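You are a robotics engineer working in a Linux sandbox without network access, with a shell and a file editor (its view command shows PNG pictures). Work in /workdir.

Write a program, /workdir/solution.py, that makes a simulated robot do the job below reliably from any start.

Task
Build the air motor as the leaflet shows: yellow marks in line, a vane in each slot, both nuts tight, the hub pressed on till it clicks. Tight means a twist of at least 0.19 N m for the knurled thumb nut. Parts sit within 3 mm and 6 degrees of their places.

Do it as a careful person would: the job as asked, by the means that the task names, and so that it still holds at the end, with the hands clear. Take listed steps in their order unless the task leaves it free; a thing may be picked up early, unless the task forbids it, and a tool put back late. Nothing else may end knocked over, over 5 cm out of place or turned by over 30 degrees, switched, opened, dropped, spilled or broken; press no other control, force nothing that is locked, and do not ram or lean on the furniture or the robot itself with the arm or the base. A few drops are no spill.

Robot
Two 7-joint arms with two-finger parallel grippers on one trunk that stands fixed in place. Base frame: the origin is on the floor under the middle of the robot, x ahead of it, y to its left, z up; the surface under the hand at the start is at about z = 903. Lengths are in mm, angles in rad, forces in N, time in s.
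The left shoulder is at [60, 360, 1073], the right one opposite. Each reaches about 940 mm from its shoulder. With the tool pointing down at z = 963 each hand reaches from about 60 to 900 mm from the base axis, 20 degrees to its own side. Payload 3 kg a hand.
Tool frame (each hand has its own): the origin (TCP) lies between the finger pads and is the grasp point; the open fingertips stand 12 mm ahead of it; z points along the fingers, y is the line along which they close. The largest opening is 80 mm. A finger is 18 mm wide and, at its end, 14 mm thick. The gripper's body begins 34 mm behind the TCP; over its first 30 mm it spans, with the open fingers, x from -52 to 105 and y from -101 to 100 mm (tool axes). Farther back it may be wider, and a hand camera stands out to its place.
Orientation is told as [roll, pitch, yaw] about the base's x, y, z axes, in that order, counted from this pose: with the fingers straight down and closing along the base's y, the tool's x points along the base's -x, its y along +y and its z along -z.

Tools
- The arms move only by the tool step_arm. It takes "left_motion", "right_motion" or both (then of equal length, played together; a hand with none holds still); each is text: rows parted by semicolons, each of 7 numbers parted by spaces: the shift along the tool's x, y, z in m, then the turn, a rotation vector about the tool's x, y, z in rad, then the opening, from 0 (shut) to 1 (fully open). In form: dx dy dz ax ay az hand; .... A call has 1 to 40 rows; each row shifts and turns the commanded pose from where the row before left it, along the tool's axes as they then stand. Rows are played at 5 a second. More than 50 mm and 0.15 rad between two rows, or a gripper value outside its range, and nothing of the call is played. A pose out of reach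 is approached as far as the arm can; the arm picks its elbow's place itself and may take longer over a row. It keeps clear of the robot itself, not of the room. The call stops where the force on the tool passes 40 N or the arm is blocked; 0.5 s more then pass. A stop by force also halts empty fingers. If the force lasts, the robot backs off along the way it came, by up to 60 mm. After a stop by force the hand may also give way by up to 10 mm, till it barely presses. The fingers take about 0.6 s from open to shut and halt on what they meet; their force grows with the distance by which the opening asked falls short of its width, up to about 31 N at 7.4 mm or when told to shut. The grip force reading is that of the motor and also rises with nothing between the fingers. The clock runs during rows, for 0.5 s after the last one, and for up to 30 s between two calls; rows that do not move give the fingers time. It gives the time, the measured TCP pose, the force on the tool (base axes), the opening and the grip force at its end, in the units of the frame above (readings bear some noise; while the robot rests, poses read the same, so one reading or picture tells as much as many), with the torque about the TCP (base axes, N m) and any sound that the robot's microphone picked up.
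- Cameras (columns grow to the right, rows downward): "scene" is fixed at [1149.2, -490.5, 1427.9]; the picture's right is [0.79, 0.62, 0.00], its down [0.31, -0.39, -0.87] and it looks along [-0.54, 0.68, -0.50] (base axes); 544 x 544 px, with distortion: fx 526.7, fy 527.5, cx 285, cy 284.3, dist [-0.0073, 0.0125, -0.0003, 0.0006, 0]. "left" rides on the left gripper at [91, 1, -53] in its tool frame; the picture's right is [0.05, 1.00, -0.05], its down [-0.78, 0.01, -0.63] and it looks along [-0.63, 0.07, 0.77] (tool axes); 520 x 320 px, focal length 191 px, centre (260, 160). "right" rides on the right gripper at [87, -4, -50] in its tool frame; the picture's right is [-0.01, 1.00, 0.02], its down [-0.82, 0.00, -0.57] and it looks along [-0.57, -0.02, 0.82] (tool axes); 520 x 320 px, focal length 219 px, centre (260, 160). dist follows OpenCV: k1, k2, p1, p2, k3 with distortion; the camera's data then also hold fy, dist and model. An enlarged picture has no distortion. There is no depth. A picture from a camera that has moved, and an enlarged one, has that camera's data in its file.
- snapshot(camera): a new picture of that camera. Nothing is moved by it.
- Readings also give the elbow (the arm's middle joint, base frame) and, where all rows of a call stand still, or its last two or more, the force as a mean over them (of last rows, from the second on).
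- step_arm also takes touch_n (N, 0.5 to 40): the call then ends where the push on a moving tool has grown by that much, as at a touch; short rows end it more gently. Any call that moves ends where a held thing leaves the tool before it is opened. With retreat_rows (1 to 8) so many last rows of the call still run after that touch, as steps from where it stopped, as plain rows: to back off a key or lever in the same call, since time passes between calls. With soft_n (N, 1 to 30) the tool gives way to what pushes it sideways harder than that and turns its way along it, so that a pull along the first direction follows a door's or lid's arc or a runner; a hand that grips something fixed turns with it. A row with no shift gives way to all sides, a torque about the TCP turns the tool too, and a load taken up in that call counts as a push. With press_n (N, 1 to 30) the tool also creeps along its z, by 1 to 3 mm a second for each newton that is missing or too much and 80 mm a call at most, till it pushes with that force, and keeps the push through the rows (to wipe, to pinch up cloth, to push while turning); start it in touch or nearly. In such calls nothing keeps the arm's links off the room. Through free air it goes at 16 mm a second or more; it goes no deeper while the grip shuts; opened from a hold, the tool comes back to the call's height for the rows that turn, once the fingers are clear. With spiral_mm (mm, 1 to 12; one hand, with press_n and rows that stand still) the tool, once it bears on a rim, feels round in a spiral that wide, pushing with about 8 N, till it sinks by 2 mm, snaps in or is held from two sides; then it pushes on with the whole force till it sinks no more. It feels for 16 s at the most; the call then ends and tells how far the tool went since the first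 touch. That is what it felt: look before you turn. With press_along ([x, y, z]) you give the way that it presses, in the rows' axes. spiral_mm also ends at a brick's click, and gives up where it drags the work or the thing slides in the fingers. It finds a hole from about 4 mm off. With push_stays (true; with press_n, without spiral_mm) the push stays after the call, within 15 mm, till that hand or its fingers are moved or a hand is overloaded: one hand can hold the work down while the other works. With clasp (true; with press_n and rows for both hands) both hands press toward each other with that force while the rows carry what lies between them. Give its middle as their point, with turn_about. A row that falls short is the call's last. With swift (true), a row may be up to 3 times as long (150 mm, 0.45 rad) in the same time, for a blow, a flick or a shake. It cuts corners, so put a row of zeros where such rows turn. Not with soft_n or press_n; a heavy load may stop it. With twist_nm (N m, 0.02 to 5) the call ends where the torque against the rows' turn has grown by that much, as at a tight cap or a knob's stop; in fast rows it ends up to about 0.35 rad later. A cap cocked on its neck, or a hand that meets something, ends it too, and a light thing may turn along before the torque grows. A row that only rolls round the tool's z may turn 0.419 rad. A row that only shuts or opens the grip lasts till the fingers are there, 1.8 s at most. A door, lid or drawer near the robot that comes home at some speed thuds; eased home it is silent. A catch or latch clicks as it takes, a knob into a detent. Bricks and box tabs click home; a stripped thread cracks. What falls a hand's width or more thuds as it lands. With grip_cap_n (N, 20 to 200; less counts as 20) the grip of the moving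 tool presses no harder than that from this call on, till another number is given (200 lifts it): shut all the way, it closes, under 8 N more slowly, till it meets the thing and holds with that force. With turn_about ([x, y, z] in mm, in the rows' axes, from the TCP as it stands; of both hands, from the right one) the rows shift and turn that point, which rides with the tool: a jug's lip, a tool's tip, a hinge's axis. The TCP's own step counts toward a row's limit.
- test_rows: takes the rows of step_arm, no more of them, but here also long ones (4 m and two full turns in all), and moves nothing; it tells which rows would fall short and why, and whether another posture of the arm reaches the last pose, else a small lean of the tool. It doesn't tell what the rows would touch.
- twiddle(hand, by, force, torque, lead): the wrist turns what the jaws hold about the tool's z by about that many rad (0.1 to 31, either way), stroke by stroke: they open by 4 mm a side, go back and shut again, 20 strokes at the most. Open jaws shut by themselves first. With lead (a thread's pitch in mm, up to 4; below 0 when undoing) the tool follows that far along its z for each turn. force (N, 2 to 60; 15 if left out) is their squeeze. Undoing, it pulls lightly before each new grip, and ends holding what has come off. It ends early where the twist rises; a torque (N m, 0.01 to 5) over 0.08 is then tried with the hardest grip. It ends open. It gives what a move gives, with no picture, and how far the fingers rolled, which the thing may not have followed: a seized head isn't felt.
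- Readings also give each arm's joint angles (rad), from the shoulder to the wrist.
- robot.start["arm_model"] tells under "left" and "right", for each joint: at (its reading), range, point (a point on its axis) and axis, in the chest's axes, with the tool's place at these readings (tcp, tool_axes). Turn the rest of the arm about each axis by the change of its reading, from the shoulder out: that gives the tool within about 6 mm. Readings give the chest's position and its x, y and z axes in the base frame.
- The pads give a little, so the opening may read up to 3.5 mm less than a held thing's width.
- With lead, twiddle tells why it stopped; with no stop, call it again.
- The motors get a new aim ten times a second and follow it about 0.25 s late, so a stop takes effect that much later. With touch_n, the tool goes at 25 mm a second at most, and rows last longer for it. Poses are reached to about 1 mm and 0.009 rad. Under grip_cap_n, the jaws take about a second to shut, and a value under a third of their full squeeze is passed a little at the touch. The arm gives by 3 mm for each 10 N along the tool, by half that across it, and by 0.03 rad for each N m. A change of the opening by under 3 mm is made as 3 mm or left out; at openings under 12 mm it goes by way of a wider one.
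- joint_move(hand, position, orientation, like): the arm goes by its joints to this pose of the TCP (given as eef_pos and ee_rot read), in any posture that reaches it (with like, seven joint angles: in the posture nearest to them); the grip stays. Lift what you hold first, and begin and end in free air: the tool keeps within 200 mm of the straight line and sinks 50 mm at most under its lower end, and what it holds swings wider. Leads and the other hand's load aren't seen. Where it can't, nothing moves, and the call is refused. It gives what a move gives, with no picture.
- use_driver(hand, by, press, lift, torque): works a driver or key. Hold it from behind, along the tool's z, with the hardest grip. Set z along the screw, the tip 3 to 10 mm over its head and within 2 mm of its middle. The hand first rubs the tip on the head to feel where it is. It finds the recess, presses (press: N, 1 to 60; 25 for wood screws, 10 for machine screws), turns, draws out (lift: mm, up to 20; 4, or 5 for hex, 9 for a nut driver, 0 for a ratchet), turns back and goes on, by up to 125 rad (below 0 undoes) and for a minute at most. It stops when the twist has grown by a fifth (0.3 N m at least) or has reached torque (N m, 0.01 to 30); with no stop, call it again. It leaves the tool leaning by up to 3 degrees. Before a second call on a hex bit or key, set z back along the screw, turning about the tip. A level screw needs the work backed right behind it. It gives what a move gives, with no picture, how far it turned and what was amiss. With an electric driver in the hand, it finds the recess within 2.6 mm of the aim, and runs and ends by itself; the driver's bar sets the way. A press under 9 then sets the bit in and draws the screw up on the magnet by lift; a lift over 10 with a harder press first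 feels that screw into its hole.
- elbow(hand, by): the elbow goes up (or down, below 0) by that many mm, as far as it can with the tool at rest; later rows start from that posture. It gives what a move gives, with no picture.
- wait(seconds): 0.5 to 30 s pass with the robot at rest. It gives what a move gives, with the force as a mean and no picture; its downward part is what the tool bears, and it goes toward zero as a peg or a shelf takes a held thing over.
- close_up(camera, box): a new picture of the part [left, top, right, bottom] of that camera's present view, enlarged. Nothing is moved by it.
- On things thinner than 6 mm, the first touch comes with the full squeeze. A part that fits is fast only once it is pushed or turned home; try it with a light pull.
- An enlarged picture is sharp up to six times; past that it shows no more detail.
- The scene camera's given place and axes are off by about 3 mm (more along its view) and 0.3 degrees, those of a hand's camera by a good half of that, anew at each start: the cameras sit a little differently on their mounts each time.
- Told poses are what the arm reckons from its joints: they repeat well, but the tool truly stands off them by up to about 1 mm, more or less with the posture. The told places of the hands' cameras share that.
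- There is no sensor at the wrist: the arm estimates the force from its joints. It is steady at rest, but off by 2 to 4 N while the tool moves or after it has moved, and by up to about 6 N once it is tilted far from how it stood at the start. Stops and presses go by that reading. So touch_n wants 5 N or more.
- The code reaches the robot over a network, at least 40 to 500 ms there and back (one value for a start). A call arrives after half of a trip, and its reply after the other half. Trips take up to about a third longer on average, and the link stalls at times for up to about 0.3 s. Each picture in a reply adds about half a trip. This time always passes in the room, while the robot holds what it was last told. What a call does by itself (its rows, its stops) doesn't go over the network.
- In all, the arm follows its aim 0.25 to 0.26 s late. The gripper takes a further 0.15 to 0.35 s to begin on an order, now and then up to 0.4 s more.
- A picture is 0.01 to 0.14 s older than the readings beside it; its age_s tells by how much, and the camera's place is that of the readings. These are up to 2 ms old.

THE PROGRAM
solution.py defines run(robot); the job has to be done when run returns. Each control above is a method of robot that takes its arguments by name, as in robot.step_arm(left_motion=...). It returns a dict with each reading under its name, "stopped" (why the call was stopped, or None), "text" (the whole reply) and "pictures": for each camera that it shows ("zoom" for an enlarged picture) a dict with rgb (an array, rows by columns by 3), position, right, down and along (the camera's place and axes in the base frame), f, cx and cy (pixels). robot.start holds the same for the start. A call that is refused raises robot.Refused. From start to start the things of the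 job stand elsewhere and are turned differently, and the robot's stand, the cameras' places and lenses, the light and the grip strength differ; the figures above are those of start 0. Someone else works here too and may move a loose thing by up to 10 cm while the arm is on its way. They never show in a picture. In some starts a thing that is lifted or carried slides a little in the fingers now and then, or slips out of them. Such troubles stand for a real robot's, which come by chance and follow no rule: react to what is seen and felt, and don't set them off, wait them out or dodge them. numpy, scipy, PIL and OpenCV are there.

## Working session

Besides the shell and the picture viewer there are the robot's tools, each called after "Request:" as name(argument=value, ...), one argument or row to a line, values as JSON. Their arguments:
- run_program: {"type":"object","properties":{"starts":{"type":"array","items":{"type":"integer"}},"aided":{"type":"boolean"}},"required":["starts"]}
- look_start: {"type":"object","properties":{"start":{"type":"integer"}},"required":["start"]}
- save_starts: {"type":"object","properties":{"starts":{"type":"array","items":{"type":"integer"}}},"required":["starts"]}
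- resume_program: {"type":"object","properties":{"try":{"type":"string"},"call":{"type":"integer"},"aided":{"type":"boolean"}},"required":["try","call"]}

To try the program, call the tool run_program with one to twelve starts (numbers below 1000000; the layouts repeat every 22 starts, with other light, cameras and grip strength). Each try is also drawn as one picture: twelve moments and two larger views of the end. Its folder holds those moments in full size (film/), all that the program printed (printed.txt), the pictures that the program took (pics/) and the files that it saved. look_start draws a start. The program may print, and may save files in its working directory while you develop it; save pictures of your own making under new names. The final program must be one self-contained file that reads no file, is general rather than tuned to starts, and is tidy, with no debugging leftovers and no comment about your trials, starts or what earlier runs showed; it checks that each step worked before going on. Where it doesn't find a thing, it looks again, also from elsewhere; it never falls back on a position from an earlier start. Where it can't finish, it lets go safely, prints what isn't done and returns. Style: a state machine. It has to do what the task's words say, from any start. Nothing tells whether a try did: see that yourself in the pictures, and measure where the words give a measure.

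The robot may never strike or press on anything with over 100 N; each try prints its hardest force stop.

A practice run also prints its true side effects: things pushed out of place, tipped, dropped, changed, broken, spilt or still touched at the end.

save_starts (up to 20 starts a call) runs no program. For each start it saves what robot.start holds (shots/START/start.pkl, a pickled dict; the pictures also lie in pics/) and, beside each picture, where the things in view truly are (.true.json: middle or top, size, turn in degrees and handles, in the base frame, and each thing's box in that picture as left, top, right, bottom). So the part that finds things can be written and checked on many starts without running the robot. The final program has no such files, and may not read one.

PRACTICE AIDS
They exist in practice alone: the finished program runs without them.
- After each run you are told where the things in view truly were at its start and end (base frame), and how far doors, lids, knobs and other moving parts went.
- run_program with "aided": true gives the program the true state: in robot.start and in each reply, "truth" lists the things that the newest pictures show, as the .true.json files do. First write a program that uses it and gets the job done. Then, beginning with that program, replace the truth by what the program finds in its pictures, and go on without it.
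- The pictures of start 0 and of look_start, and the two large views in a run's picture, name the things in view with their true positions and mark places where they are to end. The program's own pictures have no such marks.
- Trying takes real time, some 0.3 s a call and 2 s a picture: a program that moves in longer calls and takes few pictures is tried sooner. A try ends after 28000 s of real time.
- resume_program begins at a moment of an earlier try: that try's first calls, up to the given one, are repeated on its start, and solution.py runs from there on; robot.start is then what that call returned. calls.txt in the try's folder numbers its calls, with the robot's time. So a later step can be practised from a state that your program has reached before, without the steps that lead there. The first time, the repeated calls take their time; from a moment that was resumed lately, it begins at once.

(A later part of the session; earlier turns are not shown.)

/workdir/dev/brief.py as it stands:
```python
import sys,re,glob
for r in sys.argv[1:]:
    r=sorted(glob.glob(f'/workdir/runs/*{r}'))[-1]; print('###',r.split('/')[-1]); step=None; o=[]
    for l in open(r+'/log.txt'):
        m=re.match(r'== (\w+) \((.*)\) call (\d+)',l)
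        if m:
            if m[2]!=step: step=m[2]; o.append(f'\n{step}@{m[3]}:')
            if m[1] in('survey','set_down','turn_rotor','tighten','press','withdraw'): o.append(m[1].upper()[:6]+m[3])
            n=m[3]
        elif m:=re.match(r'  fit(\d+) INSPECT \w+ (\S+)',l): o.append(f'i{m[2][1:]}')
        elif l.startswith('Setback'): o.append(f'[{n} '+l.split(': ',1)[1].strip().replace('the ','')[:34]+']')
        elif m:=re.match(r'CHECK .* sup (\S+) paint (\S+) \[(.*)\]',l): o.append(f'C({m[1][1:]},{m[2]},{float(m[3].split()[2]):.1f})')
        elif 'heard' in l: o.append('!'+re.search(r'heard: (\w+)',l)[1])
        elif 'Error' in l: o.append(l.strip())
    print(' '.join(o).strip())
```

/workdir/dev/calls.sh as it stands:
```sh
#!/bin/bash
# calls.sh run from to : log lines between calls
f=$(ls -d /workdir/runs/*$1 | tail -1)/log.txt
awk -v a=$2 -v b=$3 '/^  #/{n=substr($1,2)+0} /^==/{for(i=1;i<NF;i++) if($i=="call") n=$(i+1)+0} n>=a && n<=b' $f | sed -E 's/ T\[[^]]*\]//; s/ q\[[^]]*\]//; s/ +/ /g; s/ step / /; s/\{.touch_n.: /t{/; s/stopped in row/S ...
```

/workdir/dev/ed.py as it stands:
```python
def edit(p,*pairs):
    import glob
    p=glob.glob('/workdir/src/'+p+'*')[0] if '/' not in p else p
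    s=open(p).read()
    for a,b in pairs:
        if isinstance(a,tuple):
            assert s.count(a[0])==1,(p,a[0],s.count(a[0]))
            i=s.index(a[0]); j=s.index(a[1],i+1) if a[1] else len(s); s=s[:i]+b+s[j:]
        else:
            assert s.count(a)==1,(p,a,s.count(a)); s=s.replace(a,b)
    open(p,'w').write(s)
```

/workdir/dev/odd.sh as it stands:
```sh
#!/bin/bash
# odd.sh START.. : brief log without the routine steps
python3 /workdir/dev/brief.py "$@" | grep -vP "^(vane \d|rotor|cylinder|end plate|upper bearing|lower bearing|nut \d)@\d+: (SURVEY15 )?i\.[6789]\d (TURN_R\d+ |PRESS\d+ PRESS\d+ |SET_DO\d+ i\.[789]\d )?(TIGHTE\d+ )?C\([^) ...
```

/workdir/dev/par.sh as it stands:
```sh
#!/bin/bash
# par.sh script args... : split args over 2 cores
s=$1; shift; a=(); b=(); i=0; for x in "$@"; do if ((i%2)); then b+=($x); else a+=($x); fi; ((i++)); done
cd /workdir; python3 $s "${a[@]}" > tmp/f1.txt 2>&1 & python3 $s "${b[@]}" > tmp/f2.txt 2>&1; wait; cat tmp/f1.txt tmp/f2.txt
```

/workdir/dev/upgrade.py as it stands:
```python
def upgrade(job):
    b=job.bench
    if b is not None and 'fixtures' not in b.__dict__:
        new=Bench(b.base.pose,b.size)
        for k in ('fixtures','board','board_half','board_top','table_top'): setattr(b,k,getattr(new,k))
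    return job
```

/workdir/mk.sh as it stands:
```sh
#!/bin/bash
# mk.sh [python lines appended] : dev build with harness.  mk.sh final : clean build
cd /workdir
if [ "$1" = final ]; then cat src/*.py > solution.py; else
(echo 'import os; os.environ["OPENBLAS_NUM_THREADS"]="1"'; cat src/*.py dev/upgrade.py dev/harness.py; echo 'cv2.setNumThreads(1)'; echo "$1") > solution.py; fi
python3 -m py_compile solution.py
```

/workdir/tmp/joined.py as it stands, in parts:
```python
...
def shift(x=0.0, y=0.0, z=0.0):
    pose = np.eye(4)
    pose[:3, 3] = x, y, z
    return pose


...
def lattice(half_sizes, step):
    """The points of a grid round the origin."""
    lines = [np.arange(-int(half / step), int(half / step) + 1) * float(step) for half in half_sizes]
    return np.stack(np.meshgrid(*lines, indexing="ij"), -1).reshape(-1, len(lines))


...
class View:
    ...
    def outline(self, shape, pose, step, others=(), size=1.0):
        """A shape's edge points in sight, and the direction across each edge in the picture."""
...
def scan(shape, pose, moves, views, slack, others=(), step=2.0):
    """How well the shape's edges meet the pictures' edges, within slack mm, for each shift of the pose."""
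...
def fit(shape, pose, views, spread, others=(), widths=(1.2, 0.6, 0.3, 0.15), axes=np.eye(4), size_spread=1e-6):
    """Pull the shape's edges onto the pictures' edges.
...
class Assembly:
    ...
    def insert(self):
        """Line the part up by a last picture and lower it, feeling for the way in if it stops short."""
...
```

```bash
cd /workdir && python3 - <<'E'
import sys; sys.path.insert(0,'dev')
from ed import edit
edit('g_',(('def hunt(shape','def attitudes_of'),'''def hunts(shape, poses, views, moves, slack, others=()):
    """For each pose, the shift of it whose edges meet the pictures' best; the best of these first."""
    scores = np.array([scan(shape, pose, moves, views, slack, others) for pose in poses])
    return [shift(*moves[scores[k].argmax()]) @ poses[k] for k in np.argsort(-scores.max(1))]


def hunt(*arguments):
    return hunts(*arguments)[0]


'''))
edit('h_',(('        slid = hunt(shape, poses','        if found.support < 0.4 * min'),'''        slid = hunts(shape, poses, views, lattice((7, 0, 9), 1.2) @ arm.pose[:3, :3].T, 1.0, others)
        fits = []
        for k, pose in enumerate([*arm.pose @ guesses, *slid[:8]], 1):
            fits.append(fit(shape, pose, views, (1.0, 0.4, 0.5, 0.04, 0.05, 0.02), others, axes=arm.pose))
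            if k > len(guesses) and max(entry.support for entry in fits) > 0.65:
                break
        found = fits[np.argmax([entry.support + 0.15 * (k < len(guesses)) for k, entry in enumerate(fits)])]
        in_sight = len(views[0].outline(shape, arm.pose @ self.held, 1.0, others)[0])
'''))
E
dev/calls.sh 037_start2286 466 520 200 | grep -B12 -A8 "fell short" | cut -c1-170; grep -h "hardest" runs/037_start22{68,69,80,82}/printed.txt; for s in 2268 2269 2280 2282; do grep -n "force" runs/037_start$s/calls.txt | head -2; done
```

```text
(no output)
```

```bash
cd /workdir && grep -n "hunts\|homeliness\|slots_astray" src/*.py | cut -c1-170; grep -n -B8 -A6 "fell short" runs/037_start2286/log.txt | sed -E 's/ q\[[^]]*\]//; s/ +/ /g' | cut -c1-190
```

```text
src/d_bench.py:49:    def homeliness(self, points):
src/g_find.py:68:def slots_astray(bench, view):
src/g_find.py:101:def hunts(shape, poses, views, moves, slack, others=()):
src/g_find.py:108:    return hunts(*arguments)[0]
src/g_find.py:238:                    scores[filled, k] = edges * fill[fill > 0.65] * self.bench.homeliness(middles[filled])
src/g_find.py:311:            thing.merit *= 0.6 ** disproofs * bench.homeliness(thing.middle)
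src/h_states.py:213:        slid = hunts(shape, poses, views, lattice((7, 0, 9), 1.2) @ arm.pose[:3, :3].T, 1.0, others)
src/h_states.py:250:        self.spin_rotor(np.pi / 2 * slots_astray(bench, view))
659- #531 1330s step r 10r p[ 758.5 15.3 1009.9] F[-0.1 0. 2.2] T[ 0.05 -0.08 0.1 ] w21.6 g27 
660- #532 1331s step r 2r p[ 758.5 15.2 1009.4] F[ 0. -0.7 -0.5] T[ 0.1 -0.12 -0.11] w27.6 g0 
661- #533 1333s step r 4r p[ 758.5 15. 1009.5] F[ 1.5 -1.5 0.1] T[0.22 0.14 0.05] w27.6 g0 
662- #534 1336s step r 10r p[ 758.5 15.3 1009.5] F[ 3.5 -0.9 2.5] T[0.19 0.24 0.15] w21.6 g27 
663- #535 1337s step r 2r p[ 758.5 15.3 1009.4] F[ 2.3 -1. 2.1] T[ 0.18 0.24 -0.1 ] w27.6 g0 
664- #536 1339s step r 8r p[ 756.9 13.4 1041.2] F[0.2 0.8 1.9] T[ 0.03 -0.08 -0.06] w27.6 g0 right hand out of reach, approached as far as the arm can: row 6 (row 6: the arm is stretched; sh
665- #537 1340s step r 3r p[ 756.6 13.4 1042.9] F[ 1.4 -0.8 -0.1] T[ 0.23 0.01 -0.07] w27.6 g0 right hand out of reach, approached as far as the arm can: row 1 (row 1: the arm is stretched; 
666- #538 1340s step r 3r p[ 756.1 13.2 1045.1] F[ 1. -0.1 1.8] T[ 0.19 0. -0.08] w27.6 g0 right hand out of reach, approached as far as the arm can: row 1 (row 1: the arm is stretched; shor
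667:Setback in TIGHTEN: the right arm fell short
668-== recover (nut 1) call 538 cpu 350
669- #539 1342s step r 6r p[ 754. 12.2 1055.2] F[1.5 0.9 1.4] T[ 0.01 0.16 -0.03] w27.6 g0 right hand out of reach, approached as far as the arm can: row 3 (row 3: the arm is stretched; shor
670-== check (nut 1) call 539 cpu 350
671- #540 1345s step r 9r p[ 717.9 -51. 1084. ] F[1.8 0.3 1.8] T[0.06 0.08 0. ] w80.0 g0 
672- #541 1346s step r 2r p[ 720.6 -50.7 1109.5] F[ 0.8 -0.3 2.6] T[-0.06 -0.01 -0.07] w80.0 g0 
673- #543 1354s step r 31r p[ 688. -37.2 1110.4] F[ 1.2 -1.8 1.7] T[ 0.22 0.18 -0.12] w80.0 g0 
```

```bash
cd /workdir && INSPECT=hub,rotor,plate timeout 560 dev/par.sh dev/findtest.py $(ls runs | grep -E "^03[47]_") | cut -c1-200
```

```text
2266 r68>68 r22>22 r71>71
2271 r77>77 p86>86 p93>93 h83>83 h86>86
2274 r76>76 p91>91 h84>84 h84>84
2278 r81>81 p95>95 h81>81 h86>86 h86>86
2281 r85>85 p94>94 h80>80 h81>81 h86>86
2284 r84>84 p90>90 p9>9 p83>83 h85>85 h87>87
2268 r74>74 r87>87 p79>79 h0>0 h78>78 h85>85
2270 r77>77
2276 r86>86 p91>91 p25>25 p45>23 p38>30 p43>22 p28>28 p34>34 p50>21 p56>23 p47>22 p47>20 p88>88 h83>83 h85>85
2280 r82>82 p92>92 h81>81 h84>84
2285 r88>88 p94>94 h83>83 h82>82
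2288 r81>81 r0>0 r80>80 p80>80 h82>82 h80>80
2267 r85>85 p91>91 h79>79 h87>87
2272 r77>77 p92>92 h84>84 h79>79 h79>79 h85>85
2275 r83>83 p89>89 h83>83 h86>86
2279 r77>77 p82>82 p87>87 p79>79 p75>75 p79>79 p81>81 p77>77 p79>79 p91>91 p92>92
2283 r74>74 p90>90 h86>86 h85>85
2287 r77>77 p87>87 h0>0 h25>78 h27>78 h24>76 h14>17 h27>84 h24>76 h26>78 h29>40 h27>80
2269 r84>84
2273 r82>82 p94>94 h85>85 h86>86
2277 r73>73 p90>90 h0>0 h74>74 h74>74
2282 r76>76 r81>81 p91>91 h74>74 h83>83 h86>86
2286 r86>86 p86>86 h84>84 h85>85
2301 r78>78
```

```bash
cd /workdir && rm -rf tmp/src_ctx11a && cp -r src tmp/src_ctx11a && ./mk.sh "MAXWALL=5500; MAXCALLS=950" && df -h /workdir | tail -1
```

```text
/dev/vda        252G   18G   64G  22% /
```

Request:
run_program(
  starts=[2313,2314,2323,2331,2325,2310,2311,2315,2316,2318,2319,2322],
)

```text
start 2313: the program ran to its end; ended at 1316 s after 525 calls; force stops 0; side effects: none; picture: runs/038_start2313/film.png
truly, at the start (base frame, mm): ball bearing middle [662.0, 247.0, 919.0], turned -78.0 degrees; ball bearing middle [648.0, 312.0, 919.0], turned -78.0 degrees; slotted rotor middle [702.0, 354.0, 946.0], turned -46.0 degrees; red motor cylinder middle [811.0, 350.0, 928.0], turned -166.0 degrees; rotor vane middle [664.0, 208.0, 927.0], turned 119.0 degrees; rotor vane middle [675.0, 169.0, 927.0], turned 102.0 degrees; rotor vane middle [705.0, 106.0, 927.0], turned 95.0 degrees; rotor vane middle [683.0, 67.0, 927.0], turned 86.0 degrees; motor end plate middle [852.0, -40.0, 922.0], turned 101.0 degrees; knurled thumb nut middle [666.0, 118.0, 916.0], turned -50.0 degrees; knurled thumb nut middle [749.0, -102.0, 916.0], turned 71.0 degrees; orange drive hub middle [895.0, 15.0, 919.0], turned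 -22.0 degrees; motor leaflet middle [644.0, 621.0, 1030.0], turned -79.0 degrees; vice jaw middle [716.0, -316.0, 966.0], slid to 0.0 (shut 0.0, open 80.0); vice screw bar middle [642.0, -331.0, 943.0], turned to 0.0 degrees (shut 0.0, open 200.0); motor kit board middle [760.0, 142.0, 908.0], turned -78.0 degrees
truly, at the end (base frame, mm): ball bearing middle [789.0, 148.0, 935.0], turned -152.0 degrees; ball bearing middle [789.0, 148.0, 985.0], turned -85.0 degrees; slotted rotor middle [789.0, 148.0, 969.0], turned -168.0 degrees; red motor cylinder middle [789.0, 148.0, 958.0], turned -79.0 degrees; rotor vane middle [804.0, 151.0, 957.0], turned -169.0 degrees; rotor vane middle [777.0, 145.0, 957.0], turned 9.0 degrees; rotor vane middle [792.0, 134.0, 957.0], turned 100.0 degrees; rotor vane middle [786.0, 163.0, 957.0], turned -80.0 degrees; motor end plate middle [789.0, 148.0, 983.0], turned 101.0 degrees; knurled thumb nut middle [781.0, 185.0, 996.0], turned -61.0 degrees; knurled thumb nut middle [796.0, 111.0, 996.0], turned 96.0 degrees; orange drive hub middle [789.0, 148.0, 1007.0], turned -129.0 degrees; motor leaflet middle [644.0, 621.0, 1030.0], turned -79.0 degrees; vice screw bar middle [642.0, -331.0, 943.0], turned to 0.0 degrees (shut 0.0, open 200.0)
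truly, parts that move: vice jaw slides from 0 (shut) to 80 (open) mm: 0 at the start, 0 to 0 on the way, 0 at the end; vice screw bar turns from 0 (shut) to 200 (open) degrees: 0 at the start, 0 to 0 on the way, 0 at the end
todo 0 calls 525 cpu 203 MB 582

start 2314: the program ran to its end; ended at 1609 s after 537 calls; force stops 0; side effects: none; picture: runs/038_start2314/film.png
truly, at the start (base frame, mm): ball bearing middle [666.0, 119.0, 915.0], turned 119.0 degrees; ball bearing middle [667.0, 187.0, 915.0], turned -91.0 degrees; slotted rotor middle [646.0, -193.0, 943.0], turned 76.0 degrees; red motor cylinder middle [806.0, 173.0, 924.0], turned 163.0 degrees; rotor vane middle [671.0, 34.0, 923.0], turned 89.0 degrees; rotor vane middle [648.0, 5.0, 923.0], turned 92.0 degrees; rotor vane middle [648.0, -26.0, 923.0], turned 96.0 degrees; rotor vane middle [676.0, -94.0, 923.0], turned 93.0 degrees; motor end plate middle [804.0, -179.0, 917.0], turned 69.0 degrees; knurled thumb nut middle [663.0, -271.0, 912.0], turned -10.0 degrees; knurled thumb nut middle [603.0, -105.0, 903.0], turned 84.0 degrees; orange drive hub middle [786.0, -270.0, 915.0], turned 41.0 degrees; vice jaw middle [604.0, -448.0, 961.0], slid to 0.0 (shut 0.0, open 80.0); vice screw bar middle [529.0, -447.0, 938.0], turned to 0.0 degrees (shut 0.0, open 200.0); motor leaflet middle [742.0, 509.0, 1025.0], turned -94.0 degrees; air motor base middle [772.0, -10.0, 953.0], turned -91.0 degrees
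truly, at the end (base frame, mm): ball bearing middle [774.0, -10.0, 932.0], turned 121.0 degrees; ball bearing middle [775.0, -10.0, 984.0], turned -103.0 degrees; slotted rotor middle [775.0, -10.0, 967.0], turned -155.0 degrees; red motor cylinder middle [774.0, -10.0, 955.0], turned -90.0 degrees; rotor vane middle [769.0, 2.0, 955.0], turned 115.0 degrees; rotor vane middle [761.0, -16.0, 955.0], turned -154.0 degrees; rotor vane middle [782.0, -25.0, 955.0], turned -64.0 degrees; rotor vane middle [788.0, -3.0, 955.0], turned 26.0 degrees; motor end plate middle [775.0, -10.0, 981.0], turned 90.0 degrees; knurled thumb nut middle [774.0, 29.0, 995.0], turned -166.0 degrees; knurled thumb nut middle [774.0, -49.0, 995.0], turned -2.0 degrees; orange drive hub middle [775.0, -10.0, 1007.0], turned -121.0 degrees; vice screw bar middle [529.0, -447.0, 938.0], turned to 0.0 degrees (shut 0.0, open 200.0); vice jaw middle [604.0, -448.0, 961.0], slid to 0.0 (shut 0.0, open 80.0)
truly, parts that move: vice jaw slides from 0 (shut) to 80 (open) mm: 0 at the start, 0 to 0 on the way, 0 at the end; vice screw bar turns from 0 (shut) to 200 (open) degrees: 0 at the start, 0 to 0 on the way, 0 at the end
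todo 0 calls 537 cpu 226 MB 583

start 2323: the program ran to its end; ended at 1793 s after 643 calls; force stops 0; side effects: none; picture: runs/038_start2323/film.png
truly, at the start (base frame, mm): ball bearing middle [677.0, 143.0, 916.0], turned -81.0 degrees; ball bearing middle [667.0, 209.0, 916.0], turned -132.0 degrees; slotted rotor middle [843.0, 251.0, 943.0], turned -60.0 degrees; red motor cylinder middle [722.0, 275.0, 925.0], turned -161.0 degrees; rotor vane middle [698.0, 98.0, 924.0], turned 87.0 degrees; rotor vane middle [678.0, 36.0, 924.0], turned 111.0 degrees; rotor vane middle [710.0, 14.0, 924.0], turned 89.0 degrees; rotor vane middle [712.0, -20.0, 924.0], turned 89.0 degrees; motor end plate middle [855.0, -145.0, 919.0], turned 106.0 degrees; knurled thumb nut middle [803.0, 170.0, 913.0], turned -5.0 degrees; knurled thumb nut middle [732.0, -217.0, 913.0], turned -104.0 degrees; orange drive hub middle [652.0, -101.0, 905.0], turned -169.0 degrees; vice jaw middle [703.0, -421.0, 963.0], slid to 0.0 (shut 0.0, open 80.0); vice screw bar middle [629.0, -433.0, 940.0], turned to 0.0 degrees (shut 0.0, open 200.0)
truly, at the end (base frame, mm): ball bearing middle [800.0, 37.0, 932.0], turned -113.0 degrees; ball bearing middle [800.0, 37.0, 982.0], turned -113.0 degrees; slotted rotor middle [800.0, 38.0, 966.0], turned 40.0 degrees; red motor cylinder middle [800.0, 37.0, 955.0], turned -82.0 degrees; rotor vane middle [810.0, 25.0, 954.0], turned 130.0 degrees; rotor vane middle [812.0, 47.0, 954.0], turned -140.0 degrees; rotor vane middle [792.0, 47.0, 954.0], turned 130.0 degrees; rotor vane middle [790.0, 29.0, 954.0], turned -140.0 degrees; motor end plate middle [800.0, 37.0, 980.0], turned 98.0 degrees; knurled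 thumb nut middle [794.0, 75.0, 993.0], turned 16.0 degrees; knurled thumb nut middle [805.0, 0.0, 993.0], turned 9.0 degrees; orange drive hub middle [800.0, 38.0, 1004.0], turned -1.0 degrees; vice screw bar middle [629.0, -433.0, 940.0], turned to 0.0 degrees (shut 0.0, open 200.0); motor leaflet middle [682.0, 577.0, 1027.0], turned -78.0 degrees; vice jaw middle [703.0, -421.0, 963.0], slid to 0.0 (shut 0.0, open 80.0)
truly, parts that move: vice jaw slides from 0 (shut) to 80 (open) mm: 0 at the start, 0 to 0 on the way, 0 at the end; vice screw bar turns from 0 (shut) to 200 (open) degrees: 0 at the start, 0 to 0 on the way, 0 at the end
todo 0 calls 643 cpu 226 MB 583

start 2331: the program ran to its end; ended at 1192 s after 424 calls; force stops 0; side effects: none; picture: runs/038_start2331/film.png
truly, at the start (base frame, mm): ball bearing middle [589.0, 204.0, 913.0], turned -85.0 degrees; ball bearing middle [583.0, 272.0, 913.0], turned -85.0 degrees; slotted rotor middle [792.0, 65.0, 941.0], turned -94.0 degrees; red motor cylinder middle [736.0, 293.0, 922.0], turned -144.0 degrees; rotor vane middle [598.0, 173.0, 921.0], turned 100.0 degrees; rotor vane middle [572.0, 110.0, 921.0], turned 114.0 degrees; rotor vane middle [590.0, 70.0, 921.0], turned 104.0 degrees; rotor vane middle [612.0, 39.0, 921.0], turned 105.0 degrees; motor end plate middle [742.0, -75.0, 915.0], turned -126.0 degrees; knurled thumb nut middle [815.0, -4.0, 899.0], turned -92.0 degrees; knurled thumb nut middle [603.0, -39.0, 910.0], turned 62.0 degrees; orange drive hub middle [775.0, -192.0, 901.0], turned -68.0 degrees; vice jaw middle [582.0, -364.0, 960.0], slid to 0.0 (shut 0.0, open 80.0); vice screw bar middle [507.0, -371.0, 937.0], turned to 0.0 degrees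 (shut 0.0, open 200.0); air motor base middle [706.0, 88.0, 951.0], turned -85.0 degrees; motor kit board middle [677.0, 86.0, 902.0], turned -85.0 degrees
truly, at the end (base frame, mm): ball bearing middle [713.0, 87.0, 930.0], turned -102.0 degrees; ball bearing middle [592.0, 272.0, 913.0], turned -86.0 degrees; slotted rotor middle [713.0, 87.0, 965.0], turned -167.0 degrees; red motor cylinder middle [712.0, 87.0, 953.0], turned -86.0 degrees; rotor vane middle [681.0, 315.0, 921.0], turned 135.0 degrees; rotor vane middle [635.0, 314.0, 921.0], turned 78.0 degrees; rotor vane middle [716.0, 74.0, 952.0], turned 102.0 degrees; motor end plate middle [747.0, -77.0, 915.0], turned -127.0 degrees; knurled thumb nut middle [820.0, -5.0, 899.0], turned -96.0 degrees; knurled thumb nut middle [608.0, -39.0, 910.0], turned 62.0 degrees; orange drive hub middle [775.0, -193.0, 901.0], turned -75.0 degrees; vice screw bar middle [507.0, -371.0, 937.0], turned to 0.0 degrees (shut 0.0, open 200.0); vice jaw middle [582.0, -364.0, 960.0], slid to 0.0 (shut 0.0, open 80.0); motor leaflet middle [612.0, 610.0, 1024.0], turned -84.0 degrees
truly, parts that move: vice jaw slides from 0 (shut) to 80 (open) mm: 0 at the start, 0 to 0 on the way, 0 at the end; vice screw bar turns from 0 (shut) to 200 (open) degrees: 0 at the start, 0 to 0 on the way, 0 at the end
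todo 7 calls 424 cpu 232 MB 274

start 2325: the program ran to its end; ended at 1361 s after 591 calls; force stops 0; side effects: none; picture: runs/038_start2325/film.png
truly, at the start (base frame, mm): ball bearing middle [713.0, -93.0, 912.0], turned -100.0 degrees; ball bearing middle [725.0, -27.0, 912.0], turned -100.0 degrees; slotted rotor middle [782.0, -50.0, 939.0], turned -116.0 degrees; red motor cylinder middle [875.0, -91.0, 921.0], turned 3.0 degrees; rotor vane middle [677.0, -150.0, 920.0], turned 89.0 degrees; rotor vane middle [714.0, -178.0, 920.0], turned 64.0 degrees; rotor vane middle [672.0, -242.0, 920.0], turned 90.0 degrees; rotor vane middle [669.0, -293.0, 920.0], turned 84.0 degrees; motor end plate middle [785.0, -419.0, 916.0], turned -100.0 degrees; knurled thumb nut middle [712.0, -324.0, 909.0], turned -167.0 degrees; knurled thumb nut middle [686.0, -448.0, 909.0], turned 83.0 degrees; orange drive hub middle [678.0, -496.0, 901.0], turned 172.0 degrees; vice jaw middle [555.0, -637.0, 959.0], slid to 0.0 (shut 0.0, open 80.0); vice screw bar middle [481.0, -623.0, 936.0], turned to 0.0 degrees (shut 0.0, open 200.0); motor leaflet middle [861.0, 309.0, 1023.0], turned -99.0 degrees; motor kit board middle [766.0, -227.0, 901.0], turned -100.0 degrees
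truly, at the end (base frame, mm): ball bearing middle [795.0, -232.0, 928.0], turned -70.0 degrees; ball bearing middle [795.0, -232.0, 979.0], turned -121.0 degrees; slotted rotor middle [795.0, -232.0, 962.0], turned -10.0 degrees; red motor cylinder middle [795.0, -232.0, 951.0], turned -100.0 degrees; rotor vane middle [810.0, -235.0, 951.0], turned -10.0 degrees; rotor vane middle [798.0, -219.0, 951.0], turned 81.0 degrees; rotor vane middle [782.0, -230.0, 951.0], turned 172.0 degrees; rotor vane middle [793.0, -247.0, 951.0], turned -98.0 degrees; motor end plate middle [795.0, -232.0, 976.0], turned -100.0 degrees; knurled thumb nut middle [788.0, -270.0, 990.0], turned 122.0 degrees; knurled thumb nut middle [802.0, -195.0, 990.0], turned 27.0 degrees; orange drive hub middle [795.0, -232.0, 1001.0], turned -101.0 degrees; vice screw bar middle [481.0, -623.0, 936.0], turned to 0.0 degrees (shut 0.0, open 200.0); vice jaw middle [555.0, -637.0, 959.0], slid to 0.0 (shut 0.0, open 80.0)
truly, parts that move: vice jaw slides from 0 (shut) to 80 (open) mm: 0 at the start, 0 to 0 on the way, 0 at the end; vice screw bar turns from 0 (shut) to 200 (open) degrees: 0 at the start, 0 to 0 on the way, 0 at the end
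todo 0 calls 591 cpu 283 MB 586

start 2310: the program ran to its end; ended at 1288 s after 479 calls; force stops 0; side effects: none; picture: runs/038_start2310/film.png
truly, at the start (base frame, mm): ball bearing middle [606.0, 150.0, 924.0], turned -91.0 degrees; ball bearing middle [607.0, 215.0, 924.0], turned -91.0 degrees; slotted rotor middle [853.0, 79.0, 922.0], turned 138.0 degrees; red motor cylinder middle [705.0, 268.0, 933.0], turned 13.0 degrees; rotor vane middle [597.0, 108.0, 932.0], turned 106.0 degrees; rotor vane middle [597.0, 68.0, 932.0], turned 82.0 degrees; rotor vane middle [618.0, 29.0, 932.0], turned 104.0 degrees; rotor vane middle [612.0, -16.0, 932.0], turned 84.0 degrees; motor end plate middle [737.0, -138.0, 926.0], turned -37.0 degrees; knurled thumb nut middle [572.0, 78.0, 922.0], turned 76.0 degrees; knurled thumb nut middle [553.0, -21.0, 911.0], turned -24.0 degrees; orange drive hub middle [747.0, 181.0, 924.0], turned 39.0 degrees; motor leaflet middle [672.0, 584.0, 1036.0], turned -96.0 degrees; vice jaw middle [537.0, -409.0, 972.0], slid to 0.0 (shut 0.0, open 80.0); pipe plug middle [827.0, 306.0, 909.0], turned -115.0 degrees; pipe plug middle [831.0, 391.0, 909.0], turned -44.0 degrees
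truly, at the end (base frame, mm): ball bearing middle [707.0, 28.0, 940.0], turned -157.0 degrees; ball bearing middle [707.0, 28.0, 989.0], turned -102.0 degrees; slotted rotor middle [707.0, 28.0, 974.0], turned -94.0 degrees; red motor cylinder middle [707.0, 28.0, 962.0], turned -91.0 degrees; rotor vane middle [721.0, 27.0, 962.0], turned 176.0 degrees; rotor vane middle [708.0, 43.0, 962.0], turned -94.0 degrees; rotor vane middle [706.0, 14.0, 962.0], turned -94.0 degrees; rotor vane middle [694.0, 29.0, 962.0], turned -4.0 degrees; motor end plate middle [707.0, 28.0, 987.0], turned 89.0 degrees; knurled thumb nut middle [707.0, 65.0, 1001.0], turned -1.0 degrees; knurled thumb nut middle [706.0, -9.0, 1001.0], turned -55.0 degrees; orange drive hub middle [707.0, 28.0, 1011.0], turned -101.0 degrees; vice jaw middle [537.0, -409.0, 972.0], slid to 0.0 (shut 0.0, open 80.0); vice screw bar middle [462.0, -408.0, 949.0], turned to 0.0 degrees (shut 0.0, open 200.0); motor leaflet middle [672.0, 584.0, 1036.0], turned -96.0 degrees
truly, parts that move: vice jaw slides from 0 (shut) to 80 (open) mm: 0 at the start, 0 to 0 on the way, 0 at the end; vice screw bar turns from 0 (shut) to 200 (open) degrees: 0 at the start, 0 to 0 on the way, 0 at the end
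todo 0 calls 479 cpu 209 MB 583

start 2311: the program ran to its end; ended at 1102 s after 501 calls; force stops 0; side effects: none; picture: runs/038_start2311/film.png
truly, at the start (base frame, mm): ball bearing middle [630.0, -93.0, 915.0], turned -101.0 degrees; ball bearing middle [643.0, -28.0, 915.0], turned -101.0 degrees; slotted rotor middle [804.0, -77.0, 942.0], turned 20.0 degrees; red motor cylinder middle [793.0, -8.0, 924.0], turned 24.0 degrees; rotor vane middle [594.0, -153.0, 923.0], turned 79.0 degrees; rotor vane middle [595.0, -181.0, 923.0], turned 72.0 degrees; rotor vane middle [602.0, -236.0, 923.0], turned 79.0 degrees; rotor vane middle [571.0, -293.0, 923.0], turned 92.0 degrees; motor end plate middle [697.0, -422.0, 918.0], turned -101.0 degrees; knurled thumb nut middle [588.0, -444.0, 912.0], turned -173.0 degrees; knurled thumb nut middle [544.0, -408.0, 912.0], turned -28.0 degrees; orange drive hub middle [743.0, -119.0, 915.0], turned -143.0 degrees; motor leaflet middle [777.0, 297.0, 1026.0], turned -101.0 degrees; vice jaw middle [465.0, -635.0, 962.0], slid to 0.0 (shut 0.0, open 80.0); air motor base middle [709.0, -235.0, 952.0], turned -101.0 degrees; motor kit board middle [681.0, -229.0, 904.0], turned -101.0 degrees
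truly, at the end (base frame, mm): ball bearing middle [710.0, -235.0, 931.0], turned -94.0 degrees; ball bearing middle [710.0, -235.0, 982.0], turned -145.0 degrees; slotted rotor middle [710.0, -235.0, 966.0], turned -101.0 degrees; red motor cylinder middle [710.0, -235.0, 954.0], turned -101.0 degrees; rotor vane middle [713.0, -220.0, 954.0], turned 77.0 degrees; rotor vane middle [696.0, -233.0, 954.0], turned 167.0 degrees; rotor vane middle [708.0, -249.0, 954.0], turned 78.0 degrees; rotor vane middle [726.0, -238.0, 954.0], turned -11.0 degrees; motor end plate middle [710.0, -235.0, 979.0], turned -101.0 degrees; knurled thumb nut middle [703.0, -272.0, 993.0], turned -93.0 degrees; knurled thumb nut middle [717.0, -198.0, 993.0], turned 61.0 degrees; orange drive hub middle [710.0, -235.0, 1004.0], turned 139.0 degrees; vice jaw middle [465.0, -635.0, 962.0], slid to 0.0 (shut 0.0, open 80.0); vice screw bar middle [391.0, -621.0, 939.0], turned to 0.0 degrees (shut 0.0, open 200.0)
truly, parts that move: vice jaw slides from 0 (shut) to 80 (open) mm: 0 at the start, 0 to 0 on the way, 0 at the end; vice screw bar turns from 0 (shut) to 200 (open) degrees: 0 at the start, 0 to 0 on the way, 0 at the end
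todo 0 calls 501 cpu 208 MB 577

start 2315: the program did not end by itself; ended at 1138 s after 455 calls; force stops 0; side effects: wv coupling is still touched; picture: runs/038_start2315/film.png
truly, at the start (base frame, mm): ball bearing middle [675.0, -146.0, 920.0], turned -101.0 degrees; ball bearing middle [688.0, -80.0, 920.0], turned -101.0 degrees; slotted rotor middle [594.0, -405.0, 947.0], turned -32.0 degrees; red motor cylinder middle [901.0, -58.0, 925.0], turned -81.0 degrees; rotor vane middle [647.0, -200.0, 928.0], turned 91.0 degrees; rotor vane middle [636.0, -241.0, 928.0], turned 83.0 degrees; rotor vane middle [634.0, -314.0, 928.0], turned 74.0 degrees; rotor vane middle [651.0, -329.0, 928.0], turned 88.0 degrees; motor end plate middle [751.0, -481.0, 920.0], turned 19.0 degrees; knurled thumb nut middle [595.0, -485.0, 917.0], turned -149.0 degrees; knurled thumb nut middle [710.0, -563.0, 908.0], turned -153.0 degrees; orange drive hub middle [576.0, -308.0, 909.0], turned 176.0 degrees; vice screw bar middle [436.0, -674.0, 944.0], turned to 0.0 degrees (shut 0.0, open 200.0); vice jaw middle [509.0, -688.0, 967.0], slid to 0.0 (shut 0.0, open 80.0)
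truly, at the end (base frame, mm): ball bearing middle [756.0, -288.0, 936.0], turned 168.0 degrees; ball bearing middle [756.0, -288.0, 987.0], turned -113.0 degrees; slotted rotor middle [756.0, -288.0, 971.0], turned 78.0 degrees; red motor cylinder middle [756.0, -288.0, 959.0], turned -101.0 degrees; rotor vane middle [770.0, -291.0, 959.0], turned -12.0 degrees; rotor vane middle [753.0, -303.0, 959.0], turned -99.0 degrees; rotor vane middle [743.0, -286.0, 959.0], turned 170.0 degrees; rotor vane middle [758.0, -275.0, 959.0], turned -100.0 degrees; motor end plate middle [756.0, -288.0, 984.0], turned 79.0 degrees; knurled thumb nut middle [748.0, -325.0, 998.0], turned -28.0 degrees; knurled thumb nut middle [763.0, -251.0, 998.0], turned 110.0 degrees; orange drive hub middle [756.0, -289.0, 1032.0], turned -112.0 degrees; air motor base middle [755.0, -288.0, 957.0], turned -101.0 degrees; motor kit board middle [727.0, -282.0, 909.0], turned -101.0 degrees; short air tube middle [949.0, -311.0, 904.0], turned 73.0 degrees; marker pen middle [903.0, -427.0, 908.0], turned -63.0 degrees
truly, parts that move: vice screw bar turns from 0 (shut) to 200 (open) degrees: 0 at the start, 0 to 0 on the way, 0 at the end; vice jaw slides from 0 (shut) to 80 (open) mm: 0 at the start, 0 to 0 on the way, 0 at the end

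start 2316: the program ran to its end; ended at 1224 s after 520 calls; force stops 0; side effects: none; picture: runs/038_start2316/film.png
truly, at the start (base frame, mm): ball bearing middle [652.0, -82.0, 916.0], turned -101.0 degrees; ball bearing middle [665.0, -16.0, 916.0], turned -101.0 degrees; slotted rotor middle [787.0, -75.0, 944.0], turned 147.0 degrees; red motor cylinder middle [744.0, 10.0, 925.0], turned 155.0 degrees; rotor vane middle [628.0, -124.0, 924.0], turned 94.0 degrees; rotor vane middle [615.0, -182.0, 924.0], turned 66.0 degrees; rotor vane middle [627.0, -249.0, 924.0], turned 77.0 degrees; rotor vane middle [601.0, -275.0, 924.0], turned 86.0 degrees; motor end plate middle [720.0, -414.0, 919.0], turned -101.0 degrees; knurled thumb nut middle [800.0, -442.0, 905.0], turned 71.0 degrees; knurled thumb nut middle [819.0, -174.0, 913.0], turned 99.0 degrees; orange drive hub middle [618.0, -307.0, 916.0], turned 0.0 degrees; vice jaw middle [488.0, -626.0, 963.0], slid to 0.0 (shut 0.0, open 80.0); vice screw bar middle [414.0, -612.0, 940.0], turned to 0.0 degrees (shut 0.0, open 200.0); motor kit board middle [704.0, -220.0, 905.0], turned -101.0 degrees; air motor base middle [732.0, -225.0, 953.0], turned -101.0 degrees
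truly, at the end (base frame, mm): ball bearing middle [733.0, -225.0, 932.0], turned 163.0 degrees; ball bearing middle [733.0, -225.0, 983.0], turned -131.0 degrees; slotted rotor middle [733.0, -225.0, 967.0], turned -101.0 degrees; red motor cylinder middle [733.0, -225.0, 956.0], turned -101.0 degrees; rotor vane middle [749.0, -228.0, 955.0], turned -11.0 degrees; rotor vane middle [720.0, -223.0, 955.0], turned 171.0 degrees; rotor vane middle [735.0, -212.0, 955.0], turned -100.0 degrees; rotor vane middle [730.0, -240.0, 955.0], turned -100.0 degrees; motor end plate middle [733.0, -225.0, 981.0], turned -101.0 degrees; knurled thumb nut middle [725.0, -263.0, 995.0], turned 21.0 degrees; knurled thumb nut middle [740.0, -188.0, 995.0], turned -9.0 degrees; orange drive hub middle [733.0, -225.0, 1006.0], turned -61.0 degrees; vice jaw middle [488.0, -626.0, 963.0], slid to 0.0 (shut 0.0, open 80.0); vice screw bar middle [414.0, -612.0, 940.0], turned to 0.0 degrees (shut 0.0, open 200.0)
truly, parts that move: vice jaw slides from 0 (shut) to 80 (open) mm: 0 at the start, 0 to 0 on the way, 0 at the end; vice screw bar turns from 0 (shut) to 200 (open) degrees: 0 at the start, 0 to 0 on the way, 0 at the end
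todo 0 calls 520 cpu 209 MB 582

start 2318: the program ran to its end; ended at 1292 s after 539 calls; force stops 0; side effects: none; picture: runs/038_start2318/film.png
truly, at the start (base frame, mm): ball bearing middle [612.0, -26.0, 919.0], turned -105.0 degrees; ball bearing middle [629.0, 41.0, 919.0], turned -2.0 degrees; slotted rotor middle [661.0, 99.0, 947.0], turned 171.0 degrees; red motor cylinder middle [801.0, -18.0, 928.0], turned -133.0 degrees; rotor vane middle [575.0, -73.0, 927.0], turned 92.0 degrees; rotor vane middle [566.0, -147.0, 927.0], turned 66.0 degrees; rotor vane middle [573.0, -172.0, 927.0], turned 77.0 degrees; rotor vane middle [550.0, -206.0, 927.0], turned 70.0 degrees; motor end plate middle [659.0, -372.0, 922.0], turned -105.0 degrees; knurled thumb nut middle [462.0, -355.0, 907.0], turned -98.0 degrees; knurled thumb nut middle [772.0, -154.0, 916.0], turned 49.0 degrees; orange drive hub middle [537.0, -250.0, 919.0], turned -63.0 degrees; vice jaw middle [413.0, -562.0, 965.0], slid to 0.0 (shut 0.0, open 80.0); vice screw bar middle [341.0, -543.0, 942.0], turned to 0.0 degrees (shut 0.0, open 200.0); motor leaflet middle [775.0, 327.0, 1028.0], turned -101.0 degrees; motor kit board middle [656.0, -171.0, 907.0], turned -105.0 degrees
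truly, at the end (base frame, mm): ball bearing middle [685.0, -178.0, 935.0], turned -112.0 degrees; ball bearing middle [685.0, -178.0, 988.0], turned -28.0 degrees; slotted rotor middle [685.0, -178.0, 971.0], turned -103.0 degrees; red motor cylinder middle [685.0, -178.0, 959.0], turned -105.0 degrees; rotor vane middle [700.0, -181.0, 959.0], turned -14.0 degrees; rotor vane middle [671.0, -175.0, 959.0], turned 168.0 degrees; rotor vane middle [688.0, -164.0, 959.0], turned -102.0 degrees; rotor vane middle [681.0, -193.0, 959.0], turned -101.0 degrees; motor end plate middle [685.0, -178.0, 985.0], turned -105.0 degrees; knurled thumb nut middle [675.0, -216.0, 1000.0], turned 120.0 degrees; knurled thumb nut middle [695.0, -139.0, 1000.0], turned 53.0 degrees; orange drive hub middle [685.0, -178.0, 1011.0], turned -105.0 degrees; vice jaw middle [413.0, -562.0, 965.0], slid to 0.0 (shut 0.0, open 80.0); vice screw bar middle [341.0, -543.0, 942.0], turned to 0.0 degrees (shut 0.0, open 200.0)
truly, parts that move: vice jaw slides from 0 (shut) to 80 (open) mm: 0 at the start, 0 to 0 on the way, 0 at the end; vice screw bar turns from 0 (shut) to 200 (open) degrees: 0 at the start, 0 to 0 on the way, 0 at the end
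todo 0 calls 539 cpu 192 MB 582

start 2319: the program ran to its end; ended at 1313 s after 517 calls; force stops 0; side effects: none; picture: runs/038_start2319/film.png
truly, at the start (base frame, mm): ball bearing middle [592.0, 258.0, 918.0], turned -75.0 degrees; ball bearing middle [575.0, 325.0, 918.0], turned -75.0 degrees; slotted rotor middle [563.0, 372.0, 946.0], turned 171.0 degrees; red motor cylinder middle [664.0, 392.0, 927.0], turned -126.0 degrees; rotor vane middle [592.0, 190.0, 926.0], turned 88.0 degrees; rotor vane middle [629.0, 164.0, 926.0], turned 115.0 degrees; rotor vane middle [640.0, 122.0, 926.0], turned 122.0 degrees; rotor vane middle [628.0, 84.0, 926.0], turned 104.0 degrees; motor end plate middle [792.0, 1.0, 920.0], turned 68.0 degrees; knurled thumb nut middle [843.0, 58.0, 915.0], turned 14.0 degrees; knurled thumb nut middle [652.0, -121.0, 915.0], turned -74.0 degrees; orange drive hub middle [772.0, 287.0, 918.0], turned -37.0 degrees; motor leaflet middle [561.0, 658.0, 1028.0], turned -78.0 degrees; vice screw bar middle [610.0, -326.0, 941.0], turned to 0.0 degrees (shut 0.0, open 200.0); vice jaw middle [682.0, -308.0, 964.0], slid to 0.0 (shut 0.0, open 80.0); motor kit board middle [702.0, 152.0, 906.0], turned -75.0 degrees
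truly, at the end (base frame, mm): ball bearing middle [732.0, 159.0, 988.0], turned -84.0 degrees; slotted rotor middle [732.0, 160.0, 971.0], turned 12.0 degrees; red motor cylinder middle [732.0, 159.0, 959.0], turned -75.0 degrees; rotor vane middle [735.0, 145.0, 958.0], turned 100.0 degrees; rotor vane middle [718.0, 157.0, 958.0], turned 10.0 degrees; rotor vane middle [728.0, 175.0, 958.0], turned 100.0 degrees; rotor vane middle [748.0, 163.0, 958.0], turned -168.0 degrees; motor end plate middle [732.0, 159.0, 985.0], turned 105.0 degrees; knurled thumb nut middle [741.0, 121.0, 1000.0], turned -175.0 degrees; knurled thumb nut middle [721.0, 198.0, 1000.0], turned 83.0 degrees; orange drive hub middle [732.0, 160.0, 1011.0], turned 125.0 degrees; motor leaflet middle [561.0, 658.0, 1028.0], turned -78.0 degrees; vice screw bar middle [610.0, -326.0, 941.0], turned to 0.0 degrees (shut 0.0, open 200.0)
truly, parts that move: vice screw bar turns from 0 (shut) to 200 (open) degrees: 0 at the start, 0 to 0 on the way, 0 at the end; vice jaw slides from 0 (shut) to 80 (open) mm: 0 at the start, 0 to 0 on the way, 0 at the end
todo 0 calls 517 cpu 231 MB 583

start 2322: the program ran to its end; ended at 1413 s after 503 calls; force stops 0; side effects: none; picture: runs/038_start2322/film.png
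truly, at the start (base frame, mm): ball bearing middle [643.0, -13.0, 922.0], turned -153.0 degrees; ball bearing middle [647.0, 55.0, 922.0], turned -93.0 degrees; slotted rotor middle [703.0, 128.0, 950.0], turned 75.0 degrees; red motor cylinder middle [784.0, 4.0, 931.0], turned 63.0 degrees; rotor vane middle [628.0, -86.0, 930.0], turned 93.0 degrees; rotor vane middle [652.0, -99.0, 930.0], turned 89.0 degrees; rotor vane middle [616.0, -143.0, 930.0], turned 72.0 degrees; rotor vane middle [619.0, -212.0, 930.0], turned 105.0 degrees; motor end plate middle [745.0, -346.0, 925.0], turned -105.0 degrees; knurled thumb nut middle [686.0, 29.0, 919.0], turned -127.0 degrees; knurled thumb nut middle [570.0, -408.0, 909.0], turned 48.0 degrees; orange drive hub middle [825.0, -184.0, 922.0], turned -61.0 degrees; vice jaw middle [555.0, -576.0, 968.0], slid to 0.0 (shut 0.0, open 80.0); motor leaflet middle [729.0, 408.0, 1032.0], turned -95.0 degrees; vice screw bar middle [480.0, -572.0, 945.0], turned to 0.0 degrees (shut 0.0, open 200.0); air motor base middle [744.0, -146.0, 959.0], turned -93.0 degrees
truly, at the end (base frame, mm): ball bearing middle [745.0, -146.0, 938.0], turned -146.0 degrees; ball bearing middle [745.0, -146.0, 990.0], turned -115.0 degrees; slotted rotor middle [745.0, -146.0, 974.0], turned 178.0 degrees; red motor cylinder middle [745.0, -146.0, 962.0], turned -93.0 degrees; rotor vane middle [744.0, -162.0, 961.0], turned -90.0 degrees; rotor vane middle [746.0, -132.0, 961.0], turned -91.0 degrees; rotor vane middle [731.0, -146.0, 961.0], turned 179.0 degrees; rotor vane middle [760.0, -147.0, 961.0], turned -2.0 degrees; motor end plate middle [745.0, -146.0, 988.0], turned -93.0 degrees; knurled thumb nut middle [747.0, -107.0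, 1002.0], turned 96.0 degrees; knurled thumb nut middle [743.0, -185.0, 1002.0], turned -106.0 degrees; orange drive hub middle [745.0, -146.0, 1013.0], turned -163.0 degrees; vice screw bar middle [480.0, -572.0, 945.0], turned to 0.0 degrees (shut 0.0, open 200.0); vice jaw middle [555.0, -576.0, 968.0], slid to 0.0 (shut 0.0, open 80.0); motor leaflet middle [729.0, 408.0, 1032.0], turned -95.0 degrees
truly, parts that move: vice jaw slides from 0 (shut) to 80 (open) mm: 0 at the start, 0 to 0 on the way, 0 at the end; vice screw bar turns from 0 (shut) to 200 (open) degrees: 0 at the start, 0 to 0 on the way, 0 at the end
todo 0 calls 503 cpu 219 MB 583
```

```bash
cd /workdir; tail -5 runs/038_start2315/printed.txt | cut -c1-300; ls runs/038_start2315; tail -3 runs/038_start2315/calls.txt | cut -c1-200; dmesg 2>/dev/null | tail -3 | cut -c1-200; free -m; dev/odd.sh 2313 2314 2323 2331 2325 2310 2311 2316 2318 2319 2322 | cut -c1-400
```

```text
calls.txt
ck
film
film.png
fits
log.txt
pics
printed.txt
solution.py
views.pkl
453 1133.8 s close_up
454 1137.8 s step_arm
455 1138.1 s close_up
               total        used        free      shared  buff/cache   available
Mem:            3983         307        3733          13         133        3676
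Swap:              0           0           0
### 038_start2313
### 038_start2314
vane 3@197: i.87 TURN_R201 TURN_R207 C(.50,0.88,-0.3) 
nut 1@308: i.00 SET_DO320 i.76 TIGHTE343 C(.63,0.97,-0.3) 
nut 2@387: i.82 [391 part is not where it was] i.00 SURVEY399 i.75 TIGHTE435 C(.58,0.97,0.6) 
### 038_start2323
vane 3@197: i.87 TURN_R201 TURN_R209 C(.49,0.82,1.2) PRESS232 C(.49,0.80,-0.4) 
### 038_start2331
cylinder@110: i.68 C(.75,0.57,1.2) PRESS131 C(.72,0.58,0.3) 
vane 1@140: i.88 C(.00,0.52,-1.1) C(.48,0.69,-0.6) 
vane 3@194: i.94 TURN_R198 [210 left arm was stopped in row 4 (lef] SURVEY214 i.89 SET_DO247 i.92 SET_DO262 i.26 SURVEY269 i.93 SET_DO301 i.92 [316 part did not go in] [327 part did not go in] SET_DO338 i.88 TURN_R345 [360 part did not go in] [371 part did not go in] SET_DO382 i.86 [397 part did not go in] [409 part did not go in] WITHDR418
### 038_start2325
lower bearing@0: SURVEY15 i.96 [70 right arm was stopped in row 10 (r] C(.30,1.00,-0.2) C(.34,1.00,2.3) [78 part is not in its place] SURVEY86 i.89 SET_DO116 i.98 PRESS134 PRESS137 C(.86,1.00,0.1) 
nut 2@412: i.85 [416 right arm was stopped in row 6 (ri] SURVEY424 i.83 TIGHTE460 C(.67,0.95,0.0) 
hub@537: i.80 SET_DO549 i.81 SET_DO564 i.87 PRESS582 !snap C(.64,0.99,-0.5) 
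### 038_start2310
### 038_start2311
nut 1@297: i.84 [301 part is not where it was] i.01 SURVEY309 i.83 TIGHTE345 C(.56,0.97,-0.3) 
### 038_start2316
nut 2@378: i.25 i.24 i.00 i.00 i.00 i.90 SET_DO411 i.77 TIGHTE432 C(.49,0.97,-0.4) 
### 038_start2318
nut 2@389: i.02 SET_DO403 i.72 TIGHTE426 C(.55,0.97,-0.3) 
### 038_start2319
cylinder@109: i.84 [113 part is not where it was] i.03 SURVEY121 i.88 C(.85,0.59,0.5) 
### 038_start2322
upper bearing@271: i.96 PRESS287 PRESS290 C(.83,1.00,5.7) PRESS300 C(.94,1.00,-0.5) 
hub@449: i.81 SET_DO461 i.88 SET_DO476 i.84 PRESS494 !snap C(.70,1.00,-0.2) 
```

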